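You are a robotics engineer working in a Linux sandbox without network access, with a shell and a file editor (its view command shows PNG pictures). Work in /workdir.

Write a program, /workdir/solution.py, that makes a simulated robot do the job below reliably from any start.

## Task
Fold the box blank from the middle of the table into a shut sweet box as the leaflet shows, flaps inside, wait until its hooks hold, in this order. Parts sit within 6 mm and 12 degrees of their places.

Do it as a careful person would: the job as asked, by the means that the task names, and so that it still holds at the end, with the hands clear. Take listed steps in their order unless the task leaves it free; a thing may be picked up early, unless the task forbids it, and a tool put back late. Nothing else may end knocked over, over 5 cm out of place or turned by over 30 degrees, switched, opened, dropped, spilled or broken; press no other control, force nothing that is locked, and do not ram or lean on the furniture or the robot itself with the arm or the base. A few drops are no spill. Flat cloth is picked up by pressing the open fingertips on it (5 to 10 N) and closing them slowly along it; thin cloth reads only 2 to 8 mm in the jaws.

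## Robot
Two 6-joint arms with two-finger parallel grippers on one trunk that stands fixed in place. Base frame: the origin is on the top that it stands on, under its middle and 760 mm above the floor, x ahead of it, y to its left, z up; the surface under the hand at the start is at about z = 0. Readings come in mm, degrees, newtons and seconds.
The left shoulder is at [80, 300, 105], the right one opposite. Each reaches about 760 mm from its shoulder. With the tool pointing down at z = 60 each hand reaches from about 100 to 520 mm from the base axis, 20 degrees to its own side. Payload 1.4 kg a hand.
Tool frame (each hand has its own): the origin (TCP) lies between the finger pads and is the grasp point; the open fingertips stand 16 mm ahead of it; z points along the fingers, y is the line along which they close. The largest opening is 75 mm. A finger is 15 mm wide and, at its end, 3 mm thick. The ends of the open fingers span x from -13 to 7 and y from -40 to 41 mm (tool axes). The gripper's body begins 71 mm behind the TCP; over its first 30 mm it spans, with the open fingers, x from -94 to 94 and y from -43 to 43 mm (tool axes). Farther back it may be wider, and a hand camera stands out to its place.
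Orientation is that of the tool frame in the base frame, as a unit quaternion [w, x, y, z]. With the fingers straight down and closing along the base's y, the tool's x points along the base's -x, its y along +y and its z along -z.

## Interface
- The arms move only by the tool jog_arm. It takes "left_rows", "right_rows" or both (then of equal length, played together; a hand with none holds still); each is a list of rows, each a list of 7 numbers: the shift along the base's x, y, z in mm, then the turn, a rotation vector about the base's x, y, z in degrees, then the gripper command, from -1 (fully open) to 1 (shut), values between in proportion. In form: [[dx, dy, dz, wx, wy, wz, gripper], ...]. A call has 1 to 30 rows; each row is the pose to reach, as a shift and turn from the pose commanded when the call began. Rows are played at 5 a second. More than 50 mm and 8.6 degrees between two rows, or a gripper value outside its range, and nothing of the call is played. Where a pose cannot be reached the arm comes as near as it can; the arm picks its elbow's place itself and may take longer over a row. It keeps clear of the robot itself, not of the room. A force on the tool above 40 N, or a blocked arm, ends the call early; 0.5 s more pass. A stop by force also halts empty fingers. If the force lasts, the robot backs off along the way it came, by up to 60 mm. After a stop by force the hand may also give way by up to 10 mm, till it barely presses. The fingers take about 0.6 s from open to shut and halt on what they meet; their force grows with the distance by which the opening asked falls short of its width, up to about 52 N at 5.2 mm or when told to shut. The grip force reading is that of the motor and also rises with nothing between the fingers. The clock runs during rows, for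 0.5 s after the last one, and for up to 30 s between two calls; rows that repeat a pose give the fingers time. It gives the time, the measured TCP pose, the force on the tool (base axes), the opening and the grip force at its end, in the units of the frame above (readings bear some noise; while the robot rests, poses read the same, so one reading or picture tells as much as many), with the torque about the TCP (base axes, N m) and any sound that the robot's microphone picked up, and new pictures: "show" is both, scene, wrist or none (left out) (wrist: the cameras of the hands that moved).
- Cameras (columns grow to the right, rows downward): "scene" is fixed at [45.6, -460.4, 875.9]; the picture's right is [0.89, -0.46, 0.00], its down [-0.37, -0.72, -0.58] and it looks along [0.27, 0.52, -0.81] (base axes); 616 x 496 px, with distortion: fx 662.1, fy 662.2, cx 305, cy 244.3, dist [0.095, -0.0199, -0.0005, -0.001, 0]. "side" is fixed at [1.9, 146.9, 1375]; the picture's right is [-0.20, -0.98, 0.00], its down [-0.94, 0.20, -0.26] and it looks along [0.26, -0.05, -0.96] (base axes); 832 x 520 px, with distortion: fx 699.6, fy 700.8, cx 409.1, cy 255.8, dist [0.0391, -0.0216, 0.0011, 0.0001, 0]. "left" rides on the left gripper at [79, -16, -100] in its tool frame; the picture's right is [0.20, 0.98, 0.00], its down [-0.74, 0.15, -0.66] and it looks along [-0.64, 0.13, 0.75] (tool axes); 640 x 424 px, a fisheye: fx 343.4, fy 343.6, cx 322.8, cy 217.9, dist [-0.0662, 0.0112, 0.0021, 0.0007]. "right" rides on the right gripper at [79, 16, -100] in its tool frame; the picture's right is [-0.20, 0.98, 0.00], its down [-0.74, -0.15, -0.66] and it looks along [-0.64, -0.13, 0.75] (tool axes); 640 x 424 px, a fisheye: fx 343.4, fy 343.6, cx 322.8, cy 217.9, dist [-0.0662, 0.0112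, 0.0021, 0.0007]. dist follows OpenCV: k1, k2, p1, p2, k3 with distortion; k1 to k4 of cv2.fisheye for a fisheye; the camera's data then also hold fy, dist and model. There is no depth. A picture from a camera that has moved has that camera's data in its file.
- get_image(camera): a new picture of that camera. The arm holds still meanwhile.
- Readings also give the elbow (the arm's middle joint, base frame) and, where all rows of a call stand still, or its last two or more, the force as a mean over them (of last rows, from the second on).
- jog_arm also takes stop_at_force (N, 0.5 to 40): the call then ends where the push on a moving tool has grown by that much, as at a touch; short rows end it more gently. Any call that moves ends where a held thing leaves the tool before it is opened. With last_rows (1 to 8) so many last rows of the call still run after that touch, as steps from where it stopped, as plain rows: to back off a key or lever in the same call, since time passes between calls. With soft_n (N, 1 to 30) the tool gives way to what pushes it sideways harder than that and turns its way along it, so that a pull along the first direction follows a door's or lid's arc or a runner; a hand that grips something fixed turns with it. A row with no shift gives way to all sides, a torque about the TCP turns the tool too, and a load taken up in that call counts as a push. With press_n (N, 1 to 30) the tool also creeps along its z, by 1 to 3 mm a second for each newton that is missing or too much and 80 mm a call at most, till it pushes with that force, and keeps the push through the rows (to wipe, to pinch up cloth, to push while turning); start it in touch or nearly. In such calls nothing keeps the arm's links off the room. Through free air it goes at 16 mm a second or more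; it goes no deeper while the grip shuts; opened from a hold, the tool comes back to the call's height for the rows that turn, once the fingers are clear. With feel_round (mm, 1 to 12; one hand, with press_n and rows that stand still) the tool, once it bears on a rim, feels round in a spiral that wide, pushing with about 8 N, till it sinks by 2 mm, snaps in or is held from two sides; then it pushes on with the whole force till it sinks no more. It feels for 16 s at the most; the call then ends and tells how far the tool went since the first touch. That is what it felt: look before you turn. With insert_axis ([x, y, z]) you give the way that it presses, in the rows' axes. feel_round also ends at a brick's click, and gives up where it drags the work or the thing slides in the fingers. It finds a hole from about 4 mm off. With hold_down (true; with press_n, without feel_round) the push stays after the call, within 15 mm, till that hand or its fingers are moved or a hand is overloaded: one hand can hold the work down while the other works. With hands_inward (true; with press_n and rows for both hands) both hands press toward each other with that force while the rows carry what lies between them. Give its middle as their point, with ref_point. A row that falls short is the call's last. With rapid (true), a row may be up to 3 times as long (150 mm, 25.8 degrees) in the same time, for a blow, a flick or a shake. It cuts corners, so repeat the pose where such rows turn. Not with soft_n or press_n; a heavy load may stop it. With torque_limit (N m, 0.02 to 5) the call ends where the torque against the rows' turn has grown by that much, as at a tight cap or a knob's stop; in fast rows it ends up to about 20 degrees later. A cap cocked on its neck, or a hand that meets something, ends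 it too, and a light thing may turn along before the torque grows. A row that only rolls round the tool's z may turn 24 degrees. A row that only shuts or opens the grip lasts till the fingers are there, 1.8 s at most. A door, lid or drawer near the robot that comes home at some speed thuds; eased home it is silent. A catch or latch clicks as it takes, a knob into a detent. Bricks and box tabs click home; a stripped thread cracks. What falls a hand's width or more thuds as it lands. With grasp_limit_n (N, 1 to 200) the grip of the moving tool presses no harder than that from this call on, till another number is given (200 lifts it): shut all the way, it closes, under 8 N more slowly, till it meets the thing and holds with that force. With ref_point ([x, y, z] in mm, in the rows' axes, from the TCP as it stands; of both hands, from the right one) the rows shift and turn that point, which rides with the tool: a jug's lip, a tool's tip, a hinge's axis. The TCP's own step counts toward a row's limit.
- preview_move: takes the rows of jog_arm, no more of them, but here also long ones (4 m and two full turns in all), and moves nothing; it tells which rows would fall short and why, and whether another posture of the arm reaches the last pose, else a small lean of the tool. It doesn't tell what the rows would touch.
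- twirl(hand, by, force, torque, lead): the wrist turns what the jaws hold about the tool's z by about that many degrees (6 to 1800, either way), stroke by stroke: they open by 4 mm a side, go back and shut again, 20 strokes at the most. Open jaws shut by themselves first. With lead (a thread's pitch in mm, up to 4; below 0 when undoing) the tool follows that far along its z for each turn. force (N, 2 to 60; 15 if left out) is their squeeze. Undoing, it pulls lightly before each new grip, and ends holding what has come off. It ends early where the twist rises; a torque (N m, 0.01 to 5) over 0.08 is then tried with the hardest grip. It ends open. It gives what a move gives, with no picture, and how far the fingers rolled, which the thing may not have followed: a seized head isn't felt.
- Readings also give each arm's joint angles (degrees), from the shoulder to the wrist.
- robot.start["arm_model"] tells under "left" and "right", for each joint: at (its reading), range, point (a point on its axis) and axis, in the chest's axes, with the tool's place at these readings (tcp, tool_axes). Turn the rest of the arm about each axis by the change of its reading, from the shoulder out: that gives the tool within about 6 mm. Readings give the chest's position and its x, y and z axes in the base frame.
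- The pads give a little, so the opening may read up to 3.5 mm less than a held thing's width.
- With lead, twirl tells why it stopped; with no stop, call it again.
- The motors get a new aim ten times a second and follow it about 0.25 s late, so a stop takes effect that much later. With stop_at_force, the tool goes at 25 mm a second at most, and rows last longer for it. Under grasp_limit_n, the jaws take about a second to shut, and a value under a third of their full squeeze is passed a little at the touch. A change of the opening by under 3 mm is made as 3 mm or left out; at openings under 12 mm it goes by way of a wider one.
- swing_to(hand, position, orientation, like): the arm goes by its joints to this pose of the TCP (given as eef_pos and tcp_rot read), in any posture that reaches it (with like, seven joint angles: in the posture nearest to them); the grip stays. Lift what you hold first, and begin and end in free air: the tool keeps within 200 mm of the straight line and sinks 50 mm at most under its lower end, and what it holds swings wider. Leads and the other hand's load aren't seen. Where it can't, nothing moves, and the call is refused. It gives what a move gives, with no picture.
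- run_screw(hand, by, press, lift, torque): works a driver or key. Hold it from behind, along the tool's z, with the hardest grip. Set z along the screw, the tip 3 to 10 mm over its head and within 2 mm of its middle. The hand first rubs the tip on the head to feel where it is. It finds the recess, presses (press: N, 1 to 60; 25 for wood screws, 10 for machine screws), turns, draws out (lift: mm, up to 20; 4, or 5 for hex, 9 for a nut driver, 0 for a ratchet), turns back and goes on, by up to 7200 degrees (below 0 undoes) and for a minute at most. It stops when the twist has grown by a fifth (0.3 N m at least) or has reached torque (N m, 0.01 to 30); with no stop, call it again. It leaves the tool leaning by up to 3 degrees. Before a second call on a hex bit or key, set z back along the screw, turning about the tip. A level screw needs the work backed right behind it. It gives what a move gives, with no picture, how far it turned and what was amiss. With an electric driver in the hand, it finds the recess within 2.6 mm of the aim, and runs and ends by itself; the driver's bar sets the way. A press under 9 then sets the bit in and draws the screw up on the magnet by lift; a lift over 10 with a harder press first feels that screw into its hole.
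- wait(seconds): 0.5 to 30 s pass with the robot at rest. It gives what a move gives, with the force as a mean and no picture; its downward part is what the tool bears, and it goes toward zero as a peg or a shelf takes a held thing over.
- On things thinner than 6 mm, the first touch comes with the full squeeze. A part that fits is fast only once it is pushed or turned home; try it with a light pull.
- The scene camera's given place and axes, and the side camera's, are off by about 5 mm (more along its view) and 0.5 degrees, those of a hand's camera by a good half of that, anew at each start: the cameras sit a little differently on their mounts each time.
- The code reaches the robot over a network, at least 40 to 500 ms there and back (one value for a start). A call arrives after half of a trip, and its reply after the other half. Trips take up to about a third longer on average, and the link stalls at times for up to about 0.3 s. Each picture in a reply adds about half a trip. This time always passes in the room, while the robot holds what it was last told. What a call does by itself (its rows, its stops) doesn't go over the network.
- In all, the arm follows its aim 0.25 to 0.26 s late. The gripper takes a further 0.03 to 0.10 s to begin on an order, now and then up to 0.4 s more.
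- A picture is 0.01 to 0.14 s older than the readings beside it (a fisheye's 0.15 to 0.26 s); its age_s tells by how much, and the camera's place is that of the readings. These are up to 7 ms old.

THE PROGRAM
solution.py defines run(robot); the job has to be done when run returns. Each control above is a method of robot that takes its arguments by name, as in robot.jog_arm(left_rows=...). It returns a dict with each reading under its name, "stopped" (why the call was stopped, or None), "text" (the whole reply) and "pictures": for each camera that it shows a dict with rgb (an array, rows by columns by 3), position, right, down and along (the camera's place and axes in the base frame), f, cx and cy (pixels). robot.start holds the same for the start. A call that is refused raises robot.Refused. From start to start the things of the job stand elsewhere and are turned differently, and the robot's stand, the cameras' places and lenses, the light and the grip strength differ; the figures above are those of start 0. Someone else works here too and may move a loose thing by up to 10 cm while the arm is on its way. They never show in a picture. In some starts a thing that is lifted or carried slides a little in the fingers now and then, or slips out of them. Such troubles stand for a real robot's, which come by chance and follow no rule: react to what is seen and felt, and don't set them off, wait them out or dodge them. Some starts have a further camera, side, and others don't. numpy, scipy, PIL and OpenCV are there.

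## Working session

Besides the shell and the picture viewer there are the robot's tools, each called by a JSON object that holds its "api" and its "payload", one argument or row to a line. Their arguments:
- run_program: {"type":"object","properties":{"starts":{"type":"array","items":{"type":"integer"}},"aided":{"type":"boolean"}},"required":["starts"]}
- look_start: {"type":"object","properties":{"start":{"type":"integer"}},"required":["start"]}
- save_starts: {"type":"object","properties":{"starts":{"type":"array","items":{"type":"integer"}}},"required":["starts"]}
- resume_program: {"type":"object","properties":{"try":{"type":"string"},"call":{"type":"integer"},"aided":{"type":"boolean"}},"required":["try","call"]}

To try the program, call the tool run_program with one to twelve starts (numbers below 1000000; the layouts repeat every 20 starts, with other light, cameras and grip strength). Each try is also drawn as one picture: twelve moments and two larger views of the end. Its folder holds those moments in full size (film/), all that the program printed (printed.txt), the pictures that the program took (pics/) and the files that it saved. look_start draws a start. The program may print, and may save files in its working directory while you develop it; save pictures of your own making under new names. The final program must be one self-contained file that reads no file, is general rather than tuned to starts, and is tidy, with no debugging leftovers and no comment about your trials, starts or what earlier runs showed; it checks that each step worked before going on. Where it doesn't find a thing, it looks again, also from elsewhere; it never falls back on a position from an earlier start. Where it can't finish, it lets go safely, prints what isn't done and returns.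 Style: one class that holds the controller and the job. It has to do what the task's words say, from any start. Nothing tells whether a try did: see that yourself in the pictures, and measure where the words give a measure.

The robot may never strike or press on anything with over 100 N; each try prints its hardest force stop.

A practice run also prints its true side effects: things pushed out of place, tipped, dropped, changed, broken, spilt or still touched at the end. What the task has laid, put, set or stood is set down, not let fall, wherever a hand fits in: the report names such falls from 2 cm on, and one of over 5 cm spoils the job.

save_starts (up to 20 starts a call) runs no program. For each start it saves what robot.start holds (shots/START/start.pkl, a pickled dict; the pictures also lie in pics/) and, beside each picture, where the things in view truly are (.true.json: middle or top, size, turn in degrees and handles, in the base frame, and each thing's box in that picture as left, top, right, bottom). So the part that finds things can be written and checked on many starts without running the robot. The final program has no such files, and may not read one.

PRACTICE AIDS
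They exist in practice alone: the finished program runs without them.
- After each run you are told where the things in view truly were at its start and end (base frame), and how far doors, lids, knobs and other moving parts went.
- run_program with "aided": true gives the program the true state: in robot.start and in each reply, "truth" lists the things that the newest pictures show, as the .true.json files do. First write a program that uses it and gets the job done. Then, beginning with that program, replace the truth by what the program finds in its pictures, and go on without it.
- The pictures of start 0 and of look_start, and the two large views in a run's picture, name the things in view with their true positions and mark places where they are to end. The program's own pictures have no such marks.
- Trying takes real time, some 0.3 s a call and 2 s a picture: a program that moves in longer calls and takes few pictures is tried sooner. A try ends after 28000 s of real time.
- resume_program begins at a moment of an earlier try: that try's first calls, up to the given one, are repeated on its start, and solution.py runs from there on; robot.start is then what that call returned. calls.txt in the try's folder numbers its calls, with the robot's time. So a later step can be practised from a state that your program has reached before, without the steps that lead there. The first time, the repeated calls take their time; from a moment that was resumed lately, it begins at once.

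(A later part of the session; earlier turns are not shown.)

```bash
cd /workdir; cp dev/sol.py dev/sol_v8.py; sed -n 520,930p dev/sol.py
```

```text
                      * np.where(m['outline'], 1, 0.5 * m['inner'])).sum()
        return merit

    def scan_angles(self, x):
        """Tries each doubtful crease over its range and keeps the angle that explains the views best."""
        x = x.copy()
        angles, expected = x[ANGLES], self.prior[0][ANGLES]
        for i, spread in enumerate(np.sqrt(np.diag(self.prior[1])[ANGLES])):
            if spread < 4:
                continue
            trials = np.unique(np.clip([angles[i], *np.arange(-3 * spread, 3 * spread, 3.5) + expected[i]], *SPAN[i]))
            merits = []
            for angles[i] in trials:
                merits.append(sum(self.likeness(view, panel_frames(view['panels'][0], angles)) for view in self.views)
                              - ((angles[i] - expected[i]) / spread) ** 2)
            angles[i] = trials[np.argmax(merits)]
        return x

    def absorb(self, views, start=None):
        """Updates the state from new views; gives the share of the edges that is seen where it should be."""
        if not self.views:
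            self.prior = self.x.copy(), self.P.copy()
        self.views += views
        x, _ = self.fit(self.x if start is None else start, (20, 14, 10, 7, 5))
        self.x, self.P = self.fit(self.scan_angles(x), (7, 5, 4, 4))
        self.x[ANGLES] = np.clip(self.x[ANGLES], *SPAN.T)
        found = [((m['weight'] > 0) & (abs(m['offset']) < 2))[m['outline'] | m['inner'] & (EDGE_KIND[m['k']] != SLIT)]
                 for m in (view['edges'] for view in views) if m]
        return sum(f.sum() for f in found) / (10 + sum(map(len, found)))

    def search(self, view, span, turns):
        """Where the box's shadow on the table, as the camera casts it, best covers card: (score, yaw, x, y)."""
        C, cell, size = self.camera(view, self.x)[0], 3.0, 100
        count = size + round(span / cell)
        axis = np.arange(-count, count + 1) * cell
        X = carry(inv(C), np.dstack([*np.meshgrid(self.x[3] + axis, self.x[4] + axis), np.zeros((len(axis),) * 2)]))
        px = project(view['cam'], X)
        evidence = sample(view['evidence'], px) * (X[..., 2] > 0.3 * np.linalg.norm(X, axis=2))
        places, best = axis[size:-size], (0.0, *self.x[2:5])
        for yaw in self.x[2] + np.array(turns):
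            shadow = np.zeros((2 * size + 1,) * 2, np.uint8)
            for F, outline in zip(panel_frames(frame(rot([0, 0, yaw]), self.x[3:6]), self.x[ANGLES]), OUTLINE):
                ray = carry(F, np.c_[outline, np.zeros(len(outline))]) - C[:3, 3]
                ground = C[:2, 3] + ray[:, :2] * C[2, 3] / np.maximum(-ray[:, 2:], 10)
                cv2.fillPoly(shadow, [((ground - self.x[3:5]) / cell + size).round().astype(np.int32)], 1)
            inner, outer = cv2.erode(shadow, np.ones((11, 11))), cv2.dilate(shadow, np.ones((11, 11)))
            template = (2.0 * shadow - 0.7 * inner - outer).astype(np.float32)
            score = cv2.matchTemplate(evidence, template, cv2.TM_CCORR)
            row, column = np.unravel_index(score.argmax(), score.shape)
            best = max(best, (score.max(), yaw, self.x[3] + places[column], self.x[4] + places[row]))
        return best

    def rough_state(self, views):
        """The likeliest state in which each view shows the box where a search of that view finds it."""
        to_place = np.zeros((3, 6))
        to_place[0, 2] = np.degrees(1)
        to_place[1:] = np.array([np.r_[np.cross(self.x[3:6], e), e] for e in np.eye(3)[:2]])
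        J = np.vstack([-to_place @ self.camera(view, self.x)[1].T for view in views])
        J[:, 2:5] = np.tile(np.eye(3), (len(views), 1))
        miss = np.concatenate([self.search(view, 70, range(-15, 16, 3))[1:] - self.x[2:5] for view in views])
        return self.x + self.P @ J.T @ np.linalg.solve(J @ self.P @ J.T + np.diag([2, 9, 9] * len(views)), miss)

    def new_views(self, cameras):
        self.call('wait', seconds=0.5)
        return [self.make_view(name, self.call('get_image', camera=name)['pictures'][name]) for name in cameras]

    @contextlib.contextmanager
    def tentatively(self):
        """Takes back what was learnt if a halt follows."""
        before = self.x.copy(), self.P.copy(), []
        try:
            yield
        except Halt:
            self.x, self.P, self.views = before
            raise

    def measure(self, views, start=None):
        """Measures the box in these views; halts if it is not about where it should be."""
        with self.tentatively():
            if self.absorb(views, start) < 0.44:
                raise Halt('the box is not seen where it should be')

    def look(self, *hands):
        self.measure(self.new_views(hands))

    def confirm(self, **least):
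        for name, angle in least.items():
            if self.angle(name) < angle:
                raise Halt(f'the crease "{name}" is seen at {self.angle(name):.0f} degrees only')

    # ------------------------------------------------------------ moving

    def call(self, tool, **arguments):
        try:
            reply = getattr(self.robot, tool)(**arguments)
        except self.robot.Refused as refusal:
            raise Halt(f'a call was refused: {refusal}') from refusal
        self.now.update(reply)
        return reply

    def aimed(self, hand):
        return self.true_chain(hand, self.aim[hand])[0]

    def play(self, steps, hold=0):
        """Plays steps, for each hand a list of (joints, opening), and stays for hold more rows."""
        steps = {hand: s + s[-1:] * (hold + max(map(len, steps.values())) - len(s)) for hand, s in steps.items()}
        for first in range(0, max(map(len, steps.values())), 30):
            rows = {}
            for hand, s in steps.items():
                A = self.chain(hand, self.aim[hand])[0] @ inv(TIP)
                poses = [(self.chain(hand, q)[0] @ inv(TIP), w) for q, w in s[first:first + 30]]
                rows[hand + '_rows'] = [np.r_[T[:3, 3] - A[:3, 3], rotvec(T[:3, :3] @ A[:3, :3].T),
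                                              np.clip(1 - 2 * w / OPEN, -1, 1)].tolist() for T, w in poses]
            reply = self.call('jog_arm', show='none', **rows)
            for hand, s in steps.items():
                self.aim[hand], self.width[hand] = s[first:first + 30][-1]
            if reply['stopped'] or 'out of reach' in reply['text']:
                self.aim.update({hand: self.joints(hand) for hand in steps})
                raise Halt(reply['stopped']) if reply['stopped'] else FellShort('an arm fell short of its way')

    def move(self, paths, speed=12, turn=6, hold=0):
        """Takes the hands through their way points (frame, opening) in straight lines, at speed mm a row."""
        paths = {hand: [(self.aimed(hand), self.width[hand])] + list(path) for hand, path in paths.items()}
        steps = {hand: [(self.aim[hand], self.width[hand])] for hand in paths}
        for k in range(1, max(map(len, paths.values()))):
            legs = {hand: (*path[min(k, len(path)) - 1], *path[min(k, len(path) - 1)]) for hand, path in paths.items()}
            count = max(int(np.ceil(max(np.linalg.norm(B[:3, 3] - A[:3, 3]) / speed, abs(b - a) / (2 * speed), 1,
                                        np.linalg.norm(rotvec(B[:3, :3] @ A[:3, :3].T)) / turn)))
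                        for A, a, B, b in legs.values())
            for (hand, (A, a, B, b)), f in itertools.product(legs.items(), np.arange(1, count + 1) / count):
                T = frame(rot(f * rotvec(B[:3, :3] @ A[:3, :3].T)) @ A[:3, :3], A[:3, 3] + f * (B[:3, 3] - A[:3, 3]))
                q = self.solve(hand, T, steps[hand][-1][0])
                if q is None:
                    raise Halt(f'the {hand} hand cannot reach {T[:3, 3].round()}')
                steps[hand].append((q, a + f * (b - a)))
        self.play({hand: s[1:] for hand, s in steps.items()}, hold)

    def room(self, hand, q):
        """How far a posture is from the joints' ends (degrees) and from the robot's body (thirds of mm)."""
        if q is None:
            return -1
        T, points, _ = self.chain(hand, q)
        low, high = self.model[hand]['range'].T
        eye, wrist = carry(T, [[89, 0, -127], [-44, 0, -140]])
        trunk = np.linalg.norm(np.vstack([points[3:], eye, wrist])[:, :2], axis=1).min() - 75
        own_arm = np.linalg.norm(eye - np.vstack([np.linspace(points[0], points[1], 3),
                                                  np.linspace(points[1], points[2], 9)]), axis=1).min() - 85
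        return min((q - low).min(), (high - q).min(), trunk / 3, own_arm / 3)

    def body(self, hand, q, width):
        """Convex parts of a hand (the first nine) and of its camera and arm, as points in the base frame."""
        T, points, _ = self.true_chain(hand, q)
        eye, wrist = carry(T, [[89, 18 * SIDE[hand], -127], [-44, 0, -135]])
        links = [*points, wrist]
        return ([carry(T, h) for h in hand_hulls(width)]
                + [np.vstack([eye + 22 * BALL, carry(T, [0, 0, -130]) + 10 * BALL])]
                + [np.vstack([a + 40 * BALL, b + 40 * BALL]) for a, b in zip(links, links[1:])])

    def risk_gauge(self, hand, width, shyness=1):
        """A function that tells how near a posture comes to the box, the other arm and the room; 0 if far."""
        shape = np.vstack([filled(hull) for hull in hand_hulls(width)])
        shape = shape[np.unique((shape / 12).round(), axis=0, return_index=True)[1]]
        box = KDTree(np.vstack(list(map(carry, panel_frames(self.box, self.x[ANGLES]), GRID))))
        parts = self.body(OTHER[hand], self.aim[OTHER[hand]], self.width[OTHER[hand]])
        other = KDTree(np.vstack(list(map(filled, parts))))

        def risk(q):
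            T, points, _ = self.true_chain(hand, q)
            eye, wrist = carry(T, [[89, 18 * SIDE[hand], -127], [-44, 0, -135]])
            arm = np.linspace(points[2:], [*points[3:], wrist], 6).reshape(-1, 3)
            spots = np.vstack([carry(T, shape), eye, arm])
            radii = np.r_[np.full(len(shape), 3), 22, np.full(len(arm), 38)]
            gaps = [*(things.query(spots, distance_upper_bound=100)[0] for things in (other, box)),
                    spots[:, 2] + 10, np.maximum(FAR - spots[:, 0], spots[:, 2] - 260) + 12]
            gaps = np.r_[(np.array(gaps) - radii).min(1), 10 + 5 * self.room(hand, q)]
            return (np.maximum(25 - gaps, 0) ** 3).sum() / 80 + shyness * max(55 - gaps[0], 0) ** 2 / 40

        return risk

    @staticmethod
    def best_way(posts, risk):
        """A short way through these postures, from the first to the second, that keeps clear of things."""
        risks = np.array([risk(q) for q in posts])
        cost = abs(posts[:, None] - posts).max(2) + 10 + (risks[:, None] + risks) / 2
        tried, best = set(), (np.inf, [1, 0])
        while len(tried) < 150:
            before, way = dijkstra(cost, indices=0, return_predecessors=True)[1], [1]
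            while way[-1]:
                way.append(before[way[-1]])
            legs = {(min(leg), max(leg)) for leg in zip(way, way[1:])}
            for a, b in legs - tried:
                count = 3 + int(abs(posts[a] - posts[b]).max() / 5)
                cost[[a, b], [b, a]] += sum(map(risk, np.linspace(posts[a], posts[b], count)[1:-1]))
            best = min(best, (sum(cost[leg] for leg in legs), way))
            if legs <= tried:
                break
            tried |= legs
        return list(posts[best[1][::-1]])

    def route(self, hand, goal, risk):
        """Joint stations from here to goal, chosen among scattered postures and then bent away from things."""
        ends, chance = [self.aim[hand], goal], np.random.default_rng(0)
        near = [self.solve(hand, raised(back_off(self.true_chain(hand, q)[0], back), up), q)
                for q, back, up in itertools.product(ends, (0, 50, 110), (0, 70))]
        posts = ends + [q for q in near if q is not None]
        for a, b in chance.integers(len(posts), size=(80, 2)):
            between = posts[a] + chance.random() * (posts[b] - posts[a])
            posts.append(between + chance.normal([-8, -4, -12, 8, 0, 0], [12, 5, 10, 10, 10, 10]))
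        way = self.best_way(np.array(ends + [q for q in posts[2:] if self.room(hand, q) > 1]), risk)
        for _ in range(2):
            along = np.array([way[0]] + [q for leg in zip(way, way[1:]) for q in self.joint_rows(hand, *leg)])
            risks = np.array([risk(q) for q in along])
            excess = risks - np.maximum(np.minimum.accumulate(risks), np.minimum.accumulate(risks[::-1])[::-1])
            if excess.max() < 10:
                break
            posts = along[excess.argmax()] + chance.normal(0, 8, (50, 6))
            way = self.best_way(np.array(ends + way[1:-1] + [q for q in posts if self.room(hand, q) > 1]), risk)
        return way

    def joint_rows(self, hand, start, end):
        """Postures from start to end that are less than a row apart."""
        marks = [self.chain(hand, q)[0] for q in np.linspace(start, end, 25)]
        count = 24 * max(max(np.linalg.norm(B[:3, 3] - A[:3, 3]) / 36,
                             np.linalg.norm(rotvec(B[:3, :3] @ A[:3, :3].T)) / 8) for A, B in zip(marks, marks[1:]))
        return list(np.linspace(start, end, 2 + int(count))[1:])

    def travel(self, hand, T, width=OPEN):
        """Takes a hand through free air to the frame T; farther from the other arm if that is in the way."""
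        goal = self.solve(hand, T)
        if goal is None:
            raise Halt(f'the {hand} hand cannot reach {T[:3, 3].round()}')
        for shyness in (1, 5, 25):
            stations = self.route(hand, goal, self.risk_gauge(hand, max(width, self.width[hand]), shyness))
            way = [q for leg in zip(stations, stations[1:]) for q in self.joint_rows(hand, *leg)]
            with contextlib.suppress(FellShort):
                return self.play({hand: list(zip(way, np.linspace(self.width[hand], width, len(way) + 1)[1:]))})
        raise Halt(f'the {hand} hand finds no way to {T[:3, 3].round()}')

    # ------------------------------------------------------------ places at the box

    @property
    def level(self):
        return on_table(*self.x[2:5])

    def at(self, hand, tip, z, x):
        """A fingertip frame from box axes, in which +u is the hand's own end."""
        mirror = np.array([SIDE[hand], 1, 1])
        return self.level @ tool_frame(mirror * tip, mirror * z, mirror * x)

    def leaning(self, hand, tip, heading, lean):
        """Fingers that point down, leaning toward the lid (heading 0) or toward the other end (90)."""
        ahead, up = np.array([-sin(heading), cos(heading), 0]), np.array([0, 0, 1])
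        return self.at(hand, tip, sin(lean) * ahead - cos(lean) * up, -cos(lean) * ahead - sin(lean) * up)

    def gripping(self, grip, **angles):
        """Where a grip (a panel and the fingertip frame on the flat blank) is, with creases at these angles."""
        A = [angles.get(name, self.angle(name)) for name in PANELS]
        return panel_frames(raised(self.level, CARD_Z), A)[PANEL[grip[0]]] @ grip[1]

    @staticmethod
    def flap_grip(hand, flap, u, v, lean):
        """A grip from the hand's own end on a flap there; lean turns the fingers toward the lid's edge."""
        s = SIDE[hand]
        return flap + END[hand], tool_frame([s * u, v, 0], [-s * cos(lean), sin(lean), 0], [0, -1, 0])

    @staticmethod
    def front_grip(hand, u=35, lean=45, camera=1):
        """A grip on the front wall, with the camera toward the hand's own end (1) or the other (-1)."""
        s = SIDE[hand]
        return 'front', tool_frame([s * u, -80, 0], [-s * sin(lean), cos(lean), 0], [s * camera, 0, 0])

    @staticmethod
    def viewpoint(target, heading, lean, distance):
        """The fingertip frame at which a hand's camera looks at target."""
        R = rot([0, 0, heading])
        T = tool_frame([0, 0, 0], R @ [sin(lean), 0, -cos(lean)], R @ [-cos(lean), 0, -sin(lean)])
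        return frame(p=target - carry(T, [79, 0, -116] + distance * unit([-0.55, 0, 0.83]))) @ T

    def reaches(self, hand, *poses):
        return all(self.room(hand, self.solve(hand, T)) > 3 for T in poses)

    # ------------------------------------------------------------ handling

    def take(self, grips, lift=0, width=28, up=35, cameras=None):
        """Pinches panels after a close look; lift raises them by some degrees, so that a finger fits below."""
        def poses():
            return {hand: self.gripping(g, **{g[0]: self.angle(g[0]) + lift}) for hand, g in grips.items()}

        for hand, T in poses().items():
            self.travel(hand, raised(back_off(T, 45 if up else 60), up))
        self.look(*cameras or grips)
        self.move({hand: [(back_off(T, 35), width), (T, width)] for hand, T in poses().items()}, speed=14)
        self.move({hand: [(T, 0)] for hand, T in poses().items()}, hold=2)
        self.expect(2, **{name: self.angle(name) + lift for name, _ in grips.values()})

    def swing(self, grips, down=0, **to):
        """Turns creases to these angles with the pinching hands, which press the box down by so many mm."""
        start = {name: self.angle(name) for name in to}
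        count = 1 + int(max(abs(to[name] - start[name]) for name in to) / 12)
        way = [{name: start[name] + f * (to[name] - start[name]) for name in to} for f in np.linspace(0, 1, count + 1)]
        self.move({hand: [(raised(self.gripping(grip, **angles), -down), 0) for angles in way[1:]]
                   for hand, grip in grips.items()}, turn=7)
        self.expect(2, **to)

    def let_go(self, *hands, back=45, up=35):
        paths = {}
        for hand in hands:
            T, width = self.aimed(hand), max(self.width[hand], 24)
            paths[hand] = [(T, width)] * 3 + [(back_off(T, back), width), (raised(back_off(T, back), up), OPEN)]
        self.move(paths, speed=18)
        self.disturb(2, 1.5, 1, 1)

    def park(self, hand):
        self.travel(hand, tool_frame([400, -330 * SIDE[hand], 135], [0.15, 0, -1], [-1, 0, 0]))

    def withdraw(self):
        """Lets go of whatever is held, as far as the arms allow, and parks both hands."""
        for hand in HANDS:
            with contextlib.suppress(Halt):
                self.move({hand: [(self.aimed(hand), max(self.width[hand], 24))]}, hold=3)
                self.let_go(hand)
        for hand in HANDS:
            with contextlib.suppress(Halt):
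                self.park(hand)
                self.call('wait', seconds=1)
                if np.linalg.norm((self.pose(hand) - self.aimed(hand))[:3, 3]) > 3:
                    self.aim[hand] = self.joints(hand)

    # ------------------------------------------------------------ finding and placing the box

    def overlook(self, hand, heading):
        """Takes a hand's camera to where it sees the whole box from about this heading."""
        middle = [0, 60, 0] if self.angle('back') < 45 else [0, 0, 58 + 52 * cos(self.angle('lid'))]
        target, risk = carry(self.level, middle) - [0, 60 * SIDE[hand], 0], self.risk_gauge(hand, OPEN)
        for less, lean, distance in itertools.product((0, 25, 50), (8, 20, 35), (300, 275)):
            T = self.viewpoint(target, SIDE[hand] * (heading - less), lean, distance)
            if self.reaches(hand, T) and risk(self.solve(hand, T)) < 8:
                return self.travel(hand, T)
        self.park(hand)

    def views_around(self):
        views = []
        for heading in (40, 85):
            for hand in HANDS:
                self.overlook(hand, heading)
            views += self.new_views(HANDS)
        return views

    def shapes(self):
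        """The ways in which the back wall and the lid may stand by now."""
        upright = [dict(back=90, lid=lid) for lid in range(0, 91 if self.done >= HOOKED else 1, 15)]
        return upright if self.done else [dict(back=back, lid=0) for back in (0, 30, 60)] + upright

    def spot(self, view):
        """Searches a view for the box in any shape, first far and wide, then round the place found."""
        wide = (150, range(-120, 121, 6)) if self.done else (220, range(-180, 180, 6))
        for span, turns in (wide, (60, range(-12, 13, 3))):
            found = []
            for shape in self.shapes():
                self.expect(3, **shape)
                found.append((self.search(view, span, turns), shape))
            (score, *place), shape = max(found, key=lambda finding: finding[0])
            if score < 300:
                raise Halt(f'the {view["name"]} camera does not show the box')
            for index, spread, value in zip((2, 3, 4), (5, 15, 15), place):
                self.loosen(index, spread, value)
        self.expect(3, **shape)
        self.disturb(0, 0)

    def recognise(self, views, loose):
        """Measures the box, whose place is roughly known and whose loose creases may stand anyhow."""
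        x, P, tried = self.x, self.P, []
        for shape in self.shapes():
            self.x, self.P = x.copy(), P.copy()
            self.expect(3, **{name: self.angle(name) for name in loose} | shape)
            self.absorb(views, self.rough_state(views))
            tried.append((sum(self.likeness(view, view['panels']) for view in views), self.x, shape))
        _, start, shape = max(tried, key=lambda trial: trial[0])
        self.x, self.P = x, P
        self.expect(25, **{name: shape.get(name, self.angle(name)) for name in loose})
        self.measure(views, start)

    def find(self, results):
        """Finds the box and sees how many steps are done; results are the least angles that each step leaves."""
        for least in results[self.done:]:
            self.expect(3, **{name: min(self.angle(name), angle - 12) for name, angle in least.items()})
        hooked = {name: 90 for least in results[:min(self.done, HOOKED)] for name in least}
        self.expect(1, **hooked)
        self.disturb(15, 5)
        # Without a camera to spot it first, the box is looked for where it was seen last.
        for camera in ('scene', None, 'right', 'left') if self.seen else ('scene', 'right', 'left'):
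            with contextlib.suppress(Halt), self.tentatively():
                if camera in HANDS:
                    self.overlook(camera, 40)
                if camera:
                    self.spot(*self.new_views([camera]))
                self.recognise(self.views_around(), [name for name in list(PANELS)[1:] if name not in hooked])
                break
        else:
            raise Halt('no camera shows the box')
        self.seen = True
        # Once the lid is well down, the end walls hide the side flaps and keep them in.
        if self.done >= FLAPS_IN and self.angle('lid') > 45:
            self.expect(1, sideL=88, sideR=88, cornerL=88, cornerR=88)
        self.done = next(i for i, least in enumerate(results) if (i >= self.done and not least)
                         or any(self.angle(name) < angle for name, angle in least.items()))

    def way_home(self):
        """Motions that carry the box home, turning it before it comes near the trunk; none if it is there."""
        turn = (HOME[0] - self.x[2] + 180) % 360 - 180
        if abs(turn) < 4 and np.linalg.norm(HOME[1:] - self.x[3:5]) < 12:
```

```bash
cd /workdir; sed -n 930,1310p dev/sol.py
```

```text
        if abs(turn) < 4 and np.linalg.norm(HOME[1:] - self.x[3:5]) < 12:
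            return []
        start, end = carry(self.level, [0, 68, 0]), carry(on_table(*HOME), [0, 68, 0])
        return [frame(p=(end - start) * [f ** (1 + abs(turn) / 50), f, 0]) @ turn_about(start, [0, 0, turn * f])
                for f in np.linspace(0, 1, 2 + int(max(abs(turn) / 6, np.linalg.norm(end - start) / 15)))]

    def carrying_range(self, hand, grip, way):
        """How many steps of the way a hand can carry the box by this grip and still let go, and how easily."""
        low, high = (self.gripping(grip, **{grip[0]: angle}) for angle in self.carrying_angles(grip[0]))
        rooms = (self.room(hand, self.solve(hand, M @ high)) for M in way)
        rooms = list(itertools.takewhile(lambda room: room > 5, rooms))
        stops = [i for i, M in enumerate(way[:len(rooms)])
                 if self.reaches(hand, M @ low, M @ back_off(low, 45), raised(M @ back_off(low, 45), 35))]
        return (stops[-1], min(rooms[:stops[-1] + 1])) if 0 in stops else (0, 0)

    def carrying_angles(self, wall):
        """The angles at which a wall is taken and let go, and at which it is held on the way."""
        rest = self.angle(wall)
        return (rest, rest) if rest > 75 else (rest + 9, max(rest + 9, 68))

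    def carry_along(self, way):
        """Carries the box by a wall as far along the way as one hand gets with one grip."""
        styles = (45, 1), (35, 1), (25, 1), (0, 1), (0, -1), (-25, -1)
        fronts = [(hand, self.front_grip(hand, 0, *style)) for hand in HANDS for style in styles]
        ends = [(hand, self.flap_grip(hand, 'end', 116, 0, lean)) for hand in HANDS for lean in (0, 30)]
        for choices in (fronts, ends):
            (last, _), hand, grip = max(((self.carrying_range(*choice, way), *choice) for choice in choices),
                                        key=lambda choice: choice[0])
            if last:
                break
        else:
            raise Halt('no hand reaches a wall to carry it by')
        wall, start = grip[0], self.level
        rest, (low, high) = self.angle(wall), self.carrying_angles(wall)
        self.park(OTHER[hand])
        self.take({hand: grip}, low - rest, 24)
        self.swing({hand: grip}, **{wall: high})
        T, mend = self.aimed(hand), start @ inv(self.level)
        self.move({hand: [(raised(M @ frame(rot(f * rotvec(mend[:3, :3])), f * mend[:3, 3]) @ T, 3), 0)
                          for M, f in zip(way, np.linspace(0, 1, last + 1))]}, speed=25, turn=8)
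        end = way[last] @ start
        self.x[2:5] = rotvec(end[:3, :3])[2], *end[:2, 3]
        self.swing({hand: grip}, **{wall: low})
        self.let_go(hand)
        self.disturb(5, 3)
        self.expect(6, **{wall: rest})
        self.look(hand)

    def bring_home(self):
        for leg in range(4):
            way = self.way_home()
            if not way or self.angle('lid') > UPRIGHT:
                return self.measure(self.views_around()) if leg else None
            self.carry_along(way)

    # ------------------------------------------------------------ the tray

    def raise_walls(self):
        """Folds up the end walls, the front and the back, and hooks the first tab while the back is held."""
        left = {'left': self.flap_grip('left', 'end', 116, -22, 38)}
        right = {'right': self.flap_grip('right', 'end', 116, 0, 0)}
        self.take(left | right, 11)
        self.swing(left | right, endL=91, endR=91)
        self.swing(right, endR=52)
        self.let_go('right')
        self.expect(6, endR=45)
        right = {'right': self.front_grip('right')}
        self.take(right, 8, 24)
        self.confirm(endL=80)
        self.swing(right, front=91)
        self.swing(right, front=55)
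        self.let_go('right')
        self.expect(6, front=53, endR=40, fhookR=3)
        self.raise_back()
        self.hook('left', 'bhookL')
        self.let_go('right', back=35, up=20)
        self.expect(4, back=90, lid=-5)
        self.look(*HANDS)
        self.confirm(back=80)

    def raise_back(self):
        """Lifts the lid by its side flap while the left hand pins the floor and holds its end wall up."""
        def pin(u, z):
            return self.leaning('left', [u, -15, z], 0, 30) @ frame(rot([-3, 0, 0])), 62

        right = {'right': self.flap_grip('right', 'side', 107, 150, 18)}
        self.take(right, max(11, 40 - self.angle('sideR')))
        self.move({'left': [(self.aimed('left'), 12)]}, hold=1)
        self.move({'left': [pin(62, 22), pin(61, 2)]}, speed=6)
        self.swing(right, back=45, sideR=35)
        # Halfway up, the wrist needs another hold; the flap rests in the barely open jaws meanwhile.
        right = {'right': self.flap_grip('right', 'side', 107, 150, -20)}
        self.move({'right': [(self.aimed('right'), 4)]}, hold=1)
        self.move({'right': [(self.gripping(right['right']), 4)]}, turn=7)
        self.move({'right': [(self.aimed('right'), 0)]}, hold=2)
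        self.swing(right, back=96, sideR=22, lid=-12)
        # Drawn forward and down, the back wall bears on the end wall's edge and the floor on the table.
        self.move({'right': [(frame(p=self.level[:3, :3] @ [0, -7, -6]) @ self.aimed('right'), 0)]})
        self.expect(2, back=90, endL=88)
        self.expect(6, lid=-6, sideR=22, endR=38, bhookR=2, bhookL=self.angle('bhookL') - 5)
        self.move({'left': [pin(63, 20), (self.leaning('left', [75, -15, 70], 0, 45), 62)]})
        self.disturb(7, 3, 1, 1)

    def hook(self, hand, tab):
        """Pinches a hook tab and its end wall together until the ear holds in its slit."""
        v, z, lean = (29, 27, 53) if tab.startswith('b') else (-25, 30, 30)

        def over(u, back=0):
            return self.leaning(hand, [u, v - back, z + max(2 * back - 40, 0)], 0, lean)

        def out():
            return [(over(97, 20), 70), (over(100, 42), 70)] if lean > 45 else [(back_off(over(98), 60), 70)]

        self.travel(hand, *out()[-1])
        self.look(hand)
        for _ in range(3):
            self.move({hand: out()[-2::-1] + [(over(97), 70)]}, speed=10)
            self.move({hand: [(over(89.7), 0)]}, speed=6, hold=6)
            self.move({hand: [(over(93), 60)] + out()})
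            self.disturb(2, 1, 1, 1)
            self.expect(15, **{tab: 88})
            self.look(hand)
            if self.angle(tab) > 72:
                return self.expect(1, **{tab: 89, 'end' + END[hand]: 90})
        raise Halt(f'the hook "{tab}" does not take')

    def straddle(self, hand, first, second, z):
        """Open fingers from the hand's own end with their tips at two points (u, v); and their opening."""
        first, second = np.r_[first, z], np.r_[second, z]
        out = np.cross(unit(first - second), [0, 0, 1])
        T = self.at(hand, (first + second) / 2, -sin(52) * out - [0, 0, cos(52)], out)
        return T @ frame(p=[3, 0, 0]), np.linalg.norm(first - second)

    def wipe_front_tab(self, hand):
        """One finger stands the end wall up and keeps it there while the other wipes the tab over it."""
        end, tab = 'end' + END[hand], 'fhook' + END[hand]
        if self.angle(end) < 80:
            self.move({hand: [self.straddle(hand, [137, -4], [152, -68], 21)]})
            self.move({hand: [self.straddle(hand, [91 + 49 * cos(a), -4], [106 + 49 * cos(a), -68], 49 * sin(a) - 14)
                              for a in (45, 60, 75, 90)]}, speed=6)
        else:
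            self.move({hand: [self.straddle(hand, [u, -4], [u + 14, -68], 35) for u in (120, 93)]})
        self.move({hand: [self.straddle(hand, [90, -6], second, 34)
                          for second in ([102, -55], [99, -45], [95, -36], [91, -30], [87, -27])]}, speed=4, hold=2)
        self.move({hand: [self.straddle(hand, [100, -6], [100, -27], 34),
                          self.straddle(hand, [140, -6], [150, -45], 60)]}, speed=10)
        self.disturb(2, 1, 1, 1)
        self.expect(3, **{end: 88})
        self.expect(15, **{tab: 58})

    def wipe_back_tab(self, hand):
        tab = 'bhook' + END[hand]

        def finger(angle, off=0, z=14):
            tip = [90.3 + 25 * cos(angle) + off * sin(angle), 61 - 25 * sin(angle) + off * cos(angle), z]
            return self.at(hand, tip, [-cos(30), 0, -sin(30)], [0, -1, 0])

        self.travel(hand, raised(back_off(finger(self.angle(tab), 10), 45), 20), 0)
        self.look(hand)
        rest = self.angle(tab)
        self.move({hand: [(back_off(finger(rest, 10), back), 0) for back in (18, 0)]})
        self.move({hand: [(finger(a), 0) for a in np.linspace(rest, 90, 6)] + [(finger(90, -2, 17), 0)]},
                  speed=5, hold=2)
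        self.move({hand: [(finger(90, 10), 0), (raised(back_off(finger(90, 10), 40), 20), 0)]}, speed=10)
        self.disturb(2, 1, 1, 1)
        self.expect(15, **{tab: 58})

    def hook_end(self, hand, *tabs):
        """Hooks tabs at one end while the other hand holds the front wall upright."""
        holder = {OTHER[hand]: self.front_grip(OTHER[hand])}
        self.travel(hand, *self.straddle(hand, [145, -4], [160, -68], 70))
        self.take(holder, 8 if self.angle('front') < 75 else 0, 24, cameras=HANDS)
        self.swing(holder, front=90.5)
        self.disturb(2, 1, 1, 1)
        self.expect(8, **{tabs[0]: self.angle(tabs[0])})
        self.look(hand)
        self.confirm(front=80)
        for tab in tabs:
            if self.angle(tab) < 40:
                (self.wipe_front_tab if tab.startswith('f') else self.wipe_back_tab)(hand)
            self.hook(hand, tab)
        self.let_go(OTHER[hand])

    # ------------------------------------------------------------ the lid

    def watch_lid(self, hand):
        """Takes a hand's camera to where it sees the lid from that hand's own end."""
        self.travel(hand, self.viewpoint(carry(self.level, [20 * SIDE[hand], 40, 120]), 70 * SIDE[hand], 50, 290))

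    def fold_corner_tab(self, hand):
        """Folds the tab at the hand's own end, while the other hand watches: two wrists do not fit over the box."""
        tab, s = 'corner' + END[hand], SIDE[hand]
        grip = {hand: (tab, tool_frame([s * 111, 225, 0], [-s * sin(12), -cos(12), 0], [s, 0, 0]))}
        self.watch_lid(OTHER[hand])
        self.expect(3, lid=self.angle('lid'))
        self.expect(15, **{name: self.angle(name) for name in ('tuck', tab, 'side' + END[hand])})
        self.take(grip, width=30, up=0, cameras=HANDS)
        self.swing(grip, **{tab: 115})
        self.swing(grip, **{tab: 60})
        self.let_go(hand, up=10)
        self.expect(3, lid=self.angle('lid'), tuck=self.angle('tuck'))
        self.expect(12, **{tab: 55})
        self.look(*HANDS)
        self.confirm(**{tab: 48})

    def fold_tuck_flap(self):
        self.watch_lid('left')
        self.take({'right': TUCK_GRIP}, width=26, up=0)
        farthest = max((a for a in range(88, 105, 2)
                        if self.reaches('right', raised(self.gripping(TUCK_GRIP, tuck=a), -5))), default=88)
        self.swing({'right': TUCK_GRIP}, down=5, tuck=farthest)
        self.swing({'right': TUCK_GRIP}, down=1, tuck=56)
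        self.let_go('right', up=10)
        self.expect(4, lid=self.angle('lid'))
        self.expect(8, tuck=46, sideL=22, sideR=22, cornerL=58, cornerR=58)
        self.look(*HANDS)
        self.confirm(tuck=37)

    def reopen_lid(self):
        """Bends the lid back upright by its tuck flap, while a finger on the front wall keeps the box from tipping."""
        def pin(back, up):
            return raised(back_off(self.leaning('left', [72, -42, 45], 45, 55) @ frame(rot([0, 0, 45])), back), up), 0

        self.travel('left', *pin(40, 15))
        self.take({'right': TUCK_GRIP}, min(64 - self.angle('lid') - self.angle('tuck'), 0), 30, 0, HANDS)
        self.move({'left': [pin(0, 12), pin(0, 0)]}, speed=8)
        self.swing({'right': TUCK_GRIP}, down=2, lid=-24, tuck=50)
        self.swing({'right': TUCK_GRIP}, lid=-4)
        self.let_go('right', up=10)
        self.move({'left': [pin(0, 12), pin(40, 15)]})
        self.disturb(6, 3)
        self.expect(10, lid=0, tuck=45)
        self.expect(15, sideL=50, sideR=50, cornerL=60, cornerR=60)
        self.measure(self.views_around())
        if self.angle('lid') > UPRIGHT:
            raise Halt('the lid does not stay upright')

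    def look_between_fingers(self):
        """Measures the box while the side flaps rest on the fingers; it may have slid to one side between them."""
        self.disturb(8, 3, 1, 1)
        self.expect(3, lid=self.angle('lid'), tuck=45)
        self.expect(12, sideL=95, sideR=95, cornerL=95, cornerR=95)
        views, x, P, tried = self.new_views(HANDS), self.x, self.P, []
        for slide in (-14, -7, 0, 7, 14):
            start = x.copy()
            start[3:5] += slide * self.level[:2, 0]
            start[ANGLES] += [slide * (name in ('sideR', 'cornerR')) - slide * (name in ('sideL', 'cornerL'))
                              for name in PANELS]
            self.absorb(views, start)
            tried.append((sum(self.likeness(view, view['panels']) for view in views), self.x))
            self.x, self.P, self.views = x, P, []
        self.measure(views, max(tried, key=lambda trial: trial[0])[1])

    def fold_side_flaps(self):
        """Squeezes both side flaps in and draws the lid forward by them, till the end walls keep them in."""
        def finger(hand, u, along, depth, heading, lid, down=0):
            T = self.leaning(hand, on_lid(u, along, depth, lid) - [0, 0, down], heading, 60 + max(lid, 0) / 7)
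            return T @ frame(p=[0, -14 * SIDE[hand], 0]), 28

        def on_flap(hand, angle=None, out=0):
            a = self.angle('side' + END[hand]) if angle is None else angle
            return finger(hand, 90 + 37 * cos(a) + out, 72 - a / 20, 37 * sin(a) - 17, 12, self.angle('lid'))

        def squeezing(hand):
            return finger(hand, 86, 67, 20, 22, self.angle('lid'))

        if self.angle('lid') > UPRIGHT:
            self.reopen_lid()
            self.bring_home()
        for hand in HANDS:
            self.travel(hand, *on_flap(hand, out=30))
        self.look(*HANDS)
        self.move({hand: [on_flap(hand, out=8)] for hand in HANDS})
        self.move({hand: [on_flap(hand, a) for a in np.linspace(self.angle('side' + END[hand]), 85, 5)]
                   + [squeezing(hand)] for hand in HANDS}, speed=4, hold=1)
        for _ in range(3):
            self.look_between_fingers()
            self.move({hand: [squeezing(hand)] for hand in HANDS}, speed=4, hold=1)
            if min(self.angle('sideL'), self.angle('sideR')) > 88:
                break
        self.confirm(sideL=80, sideR=80)
        self.expect(3, sideL=90, sideR=90, cornerL=90, cornerR=90)
        lid = self.angle('lid')
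        self.move({hand: [finger(hand, 86, 67, 20, 28, a, min(3, (a - lid) / 4)) for a in np.linspace(lid, 56, 7)[1:]]
                   for hand in HANDS}, speed=5)
        self.move({hand: [finger(hand, 98, 67, 20, 28, 56, 3), finger(hand, 135, 80, 20, 40, 40)]
                   for hand in HANDS}, speed=8)
        self.disturb(3, 2)
        self.expect(10, tuck=45)
        self.expect(20, lid=36, sideL=85, sideR=85)
        self.look(*HANDS)
        self.confirm(lid=20, sideL=78, sideR=78)

    def pusher(self, radius, angle, lean=52):
        """The shut right hand with its tip so far from the lid's hinge, where the lid would be at this angle."""
        return self.leaning('right', on_lid(0, radius, 0, angle), 55, lean), 0

    def measure_lid(self, **expected):
        self.disturb(4, 2)
        self.expect(1, sideL=88, sideR=88)
        self.expect(20, **expected)
        self.travel('right', *self.pusher(165, 63, 45))
        self.overlook('left', 85)
        self.look(*HANDS)

    def lower_lid(self):
        """Strokes the lid forward by its upper edge, and toward its hinge, so that the box does not tip."""
        start = min(self.angle('lid'), 58) - 14
        self.travel('right', *self.pusher(140, start))
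        self.move({'right': [self.pusher(*point) for point in np.linspace([103, start], [94, 55], 6)]}, speed=6)
        self.move({'right': [self.pusher(97, 46), self.pusher(140, 46)]})
        self.measure_lid(lid=60, tuck=self.angle('tuck'))
        self.confirm(lid=52)

    def tuck_in(self):
        """Pushes the tuck flap in behind the front wall, while the left hand keeps the box from sliding."""
        def backstop(v, z):
            return self.leaning('left', [25, v, z], 96, 15), 0

        pusher, angle = self.pusher, self.angle('lid') + self.angle('tuck') / 9
        self.travel('left', *backstop(92, 70))
        self.move({'left': [backstop(88, 8), backstop(72, 8)]})
        self.travel('right', *pusher(145, angle - 3))
        self.move({'right': [pusher(122, angle)]}, speed=6)
        self.move({'right': [pusher(radius, angle + 2) for radius in (114, 106, 96)],
                   'left': [backstop(v, 8) for v in (66, 63, 58)]}, speed=4, hold=1)
        self.move({'right': [pusher(96, a) for a in np.linspace(angle + 2, 87, 3)[1:]]}, speed=4, hold=1)
        self.move({'right': [pusher(116, 87), pusher(130, 82)], 'left': [backstop(70, 8), backstop(85, 12)]}, speed=8)
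        self.move({'left': [backstop(92, 70)]})
        self.measure_lid(lid=78, tuck=85)
        self.confirm(lid=73, tuck=80)

    def shut_lid(self):
        """Presses the lid home, waits with the hands off and sees that everything holds."""
        self.travel('right', *self.pusher(110, 61, 45))
        self.move({'right': [self.pusher(100, 74, 45), self.pusher(96, 91, 45)]}, speed=6, hold=3)
        self.move({'right': [self.pusher(98, 79, 45), self.pusher(133, 59, 45)]})
        self.park('right')
        self.disturb(4, 2)
        self.expect(20, lid=85, tuck=87, sideL=88, sideR=88, front=89, endL=90, endR=90)
        self.call('wait', seconds=5)
        self.measure(self.views_around())
        self.confirm(lid=86, tuck=58, sideL=64, sideR=64, front=80, endL=80, endR=80)
        for hand in HANDS:
            self.park(hand)
        self.call('wait', seconds=3)

    # ------------------------------------------------------------ the job

    def run(self):
        """Does the steps in their order. Each comes with the least angles that it leaves behind."""
        steps = [('raise the walls', self.raise_walls, dict(back=75, endL=75, bhookL=72)),
                 ('hook the left end', partial(self.hook_end, 'left', 'fhookL'), dict(front=75, fhookL=72)),
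                 ('hook the right end', partial(self.hook_end, 'right', 'fhookR', 'bhookR'),
                  dict(endR=75, fhookR=72, bhookR=72)),
                 ('fold the right corner tab', partial(self.fold_corner_tab, 'right'), {}),
                 ('fold the left corner tab', partial(self.fold_corner_tab, 'left'), {}),
                 ('fold the tuck flap', self.fold_tuck_flap, {}),
                 ('fold the side flaps', self.fold_side_flaps, dict(lid=20, sideL=64, sideR=64)),
                 ('lower the lid', self.lower_lid, dict(lid=52)),
                 ('tuck the lid in', self.tuck_in, dict(lid=73, tuck=70)),
                 ('shut the lid', self.shut_lid, {})]
        names, actions, results = zip(*steps)
        for _ in range(ATTEMPTS):
            try:
                self.find(results)
                self.bring_home()
                for action in actions[self.done:]:
                    action()
                    self.done += 1
                print('The box is folded and shut.')
                return
            except Halt as trouble:
                print(f'Could not {names[self.done]}: {trouble}.')
                self.withdraw()
        print('Not done:', ', '.join(names[self.done:]) + '.')


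def run(robot):
    BoxFolder(robot).run()
```

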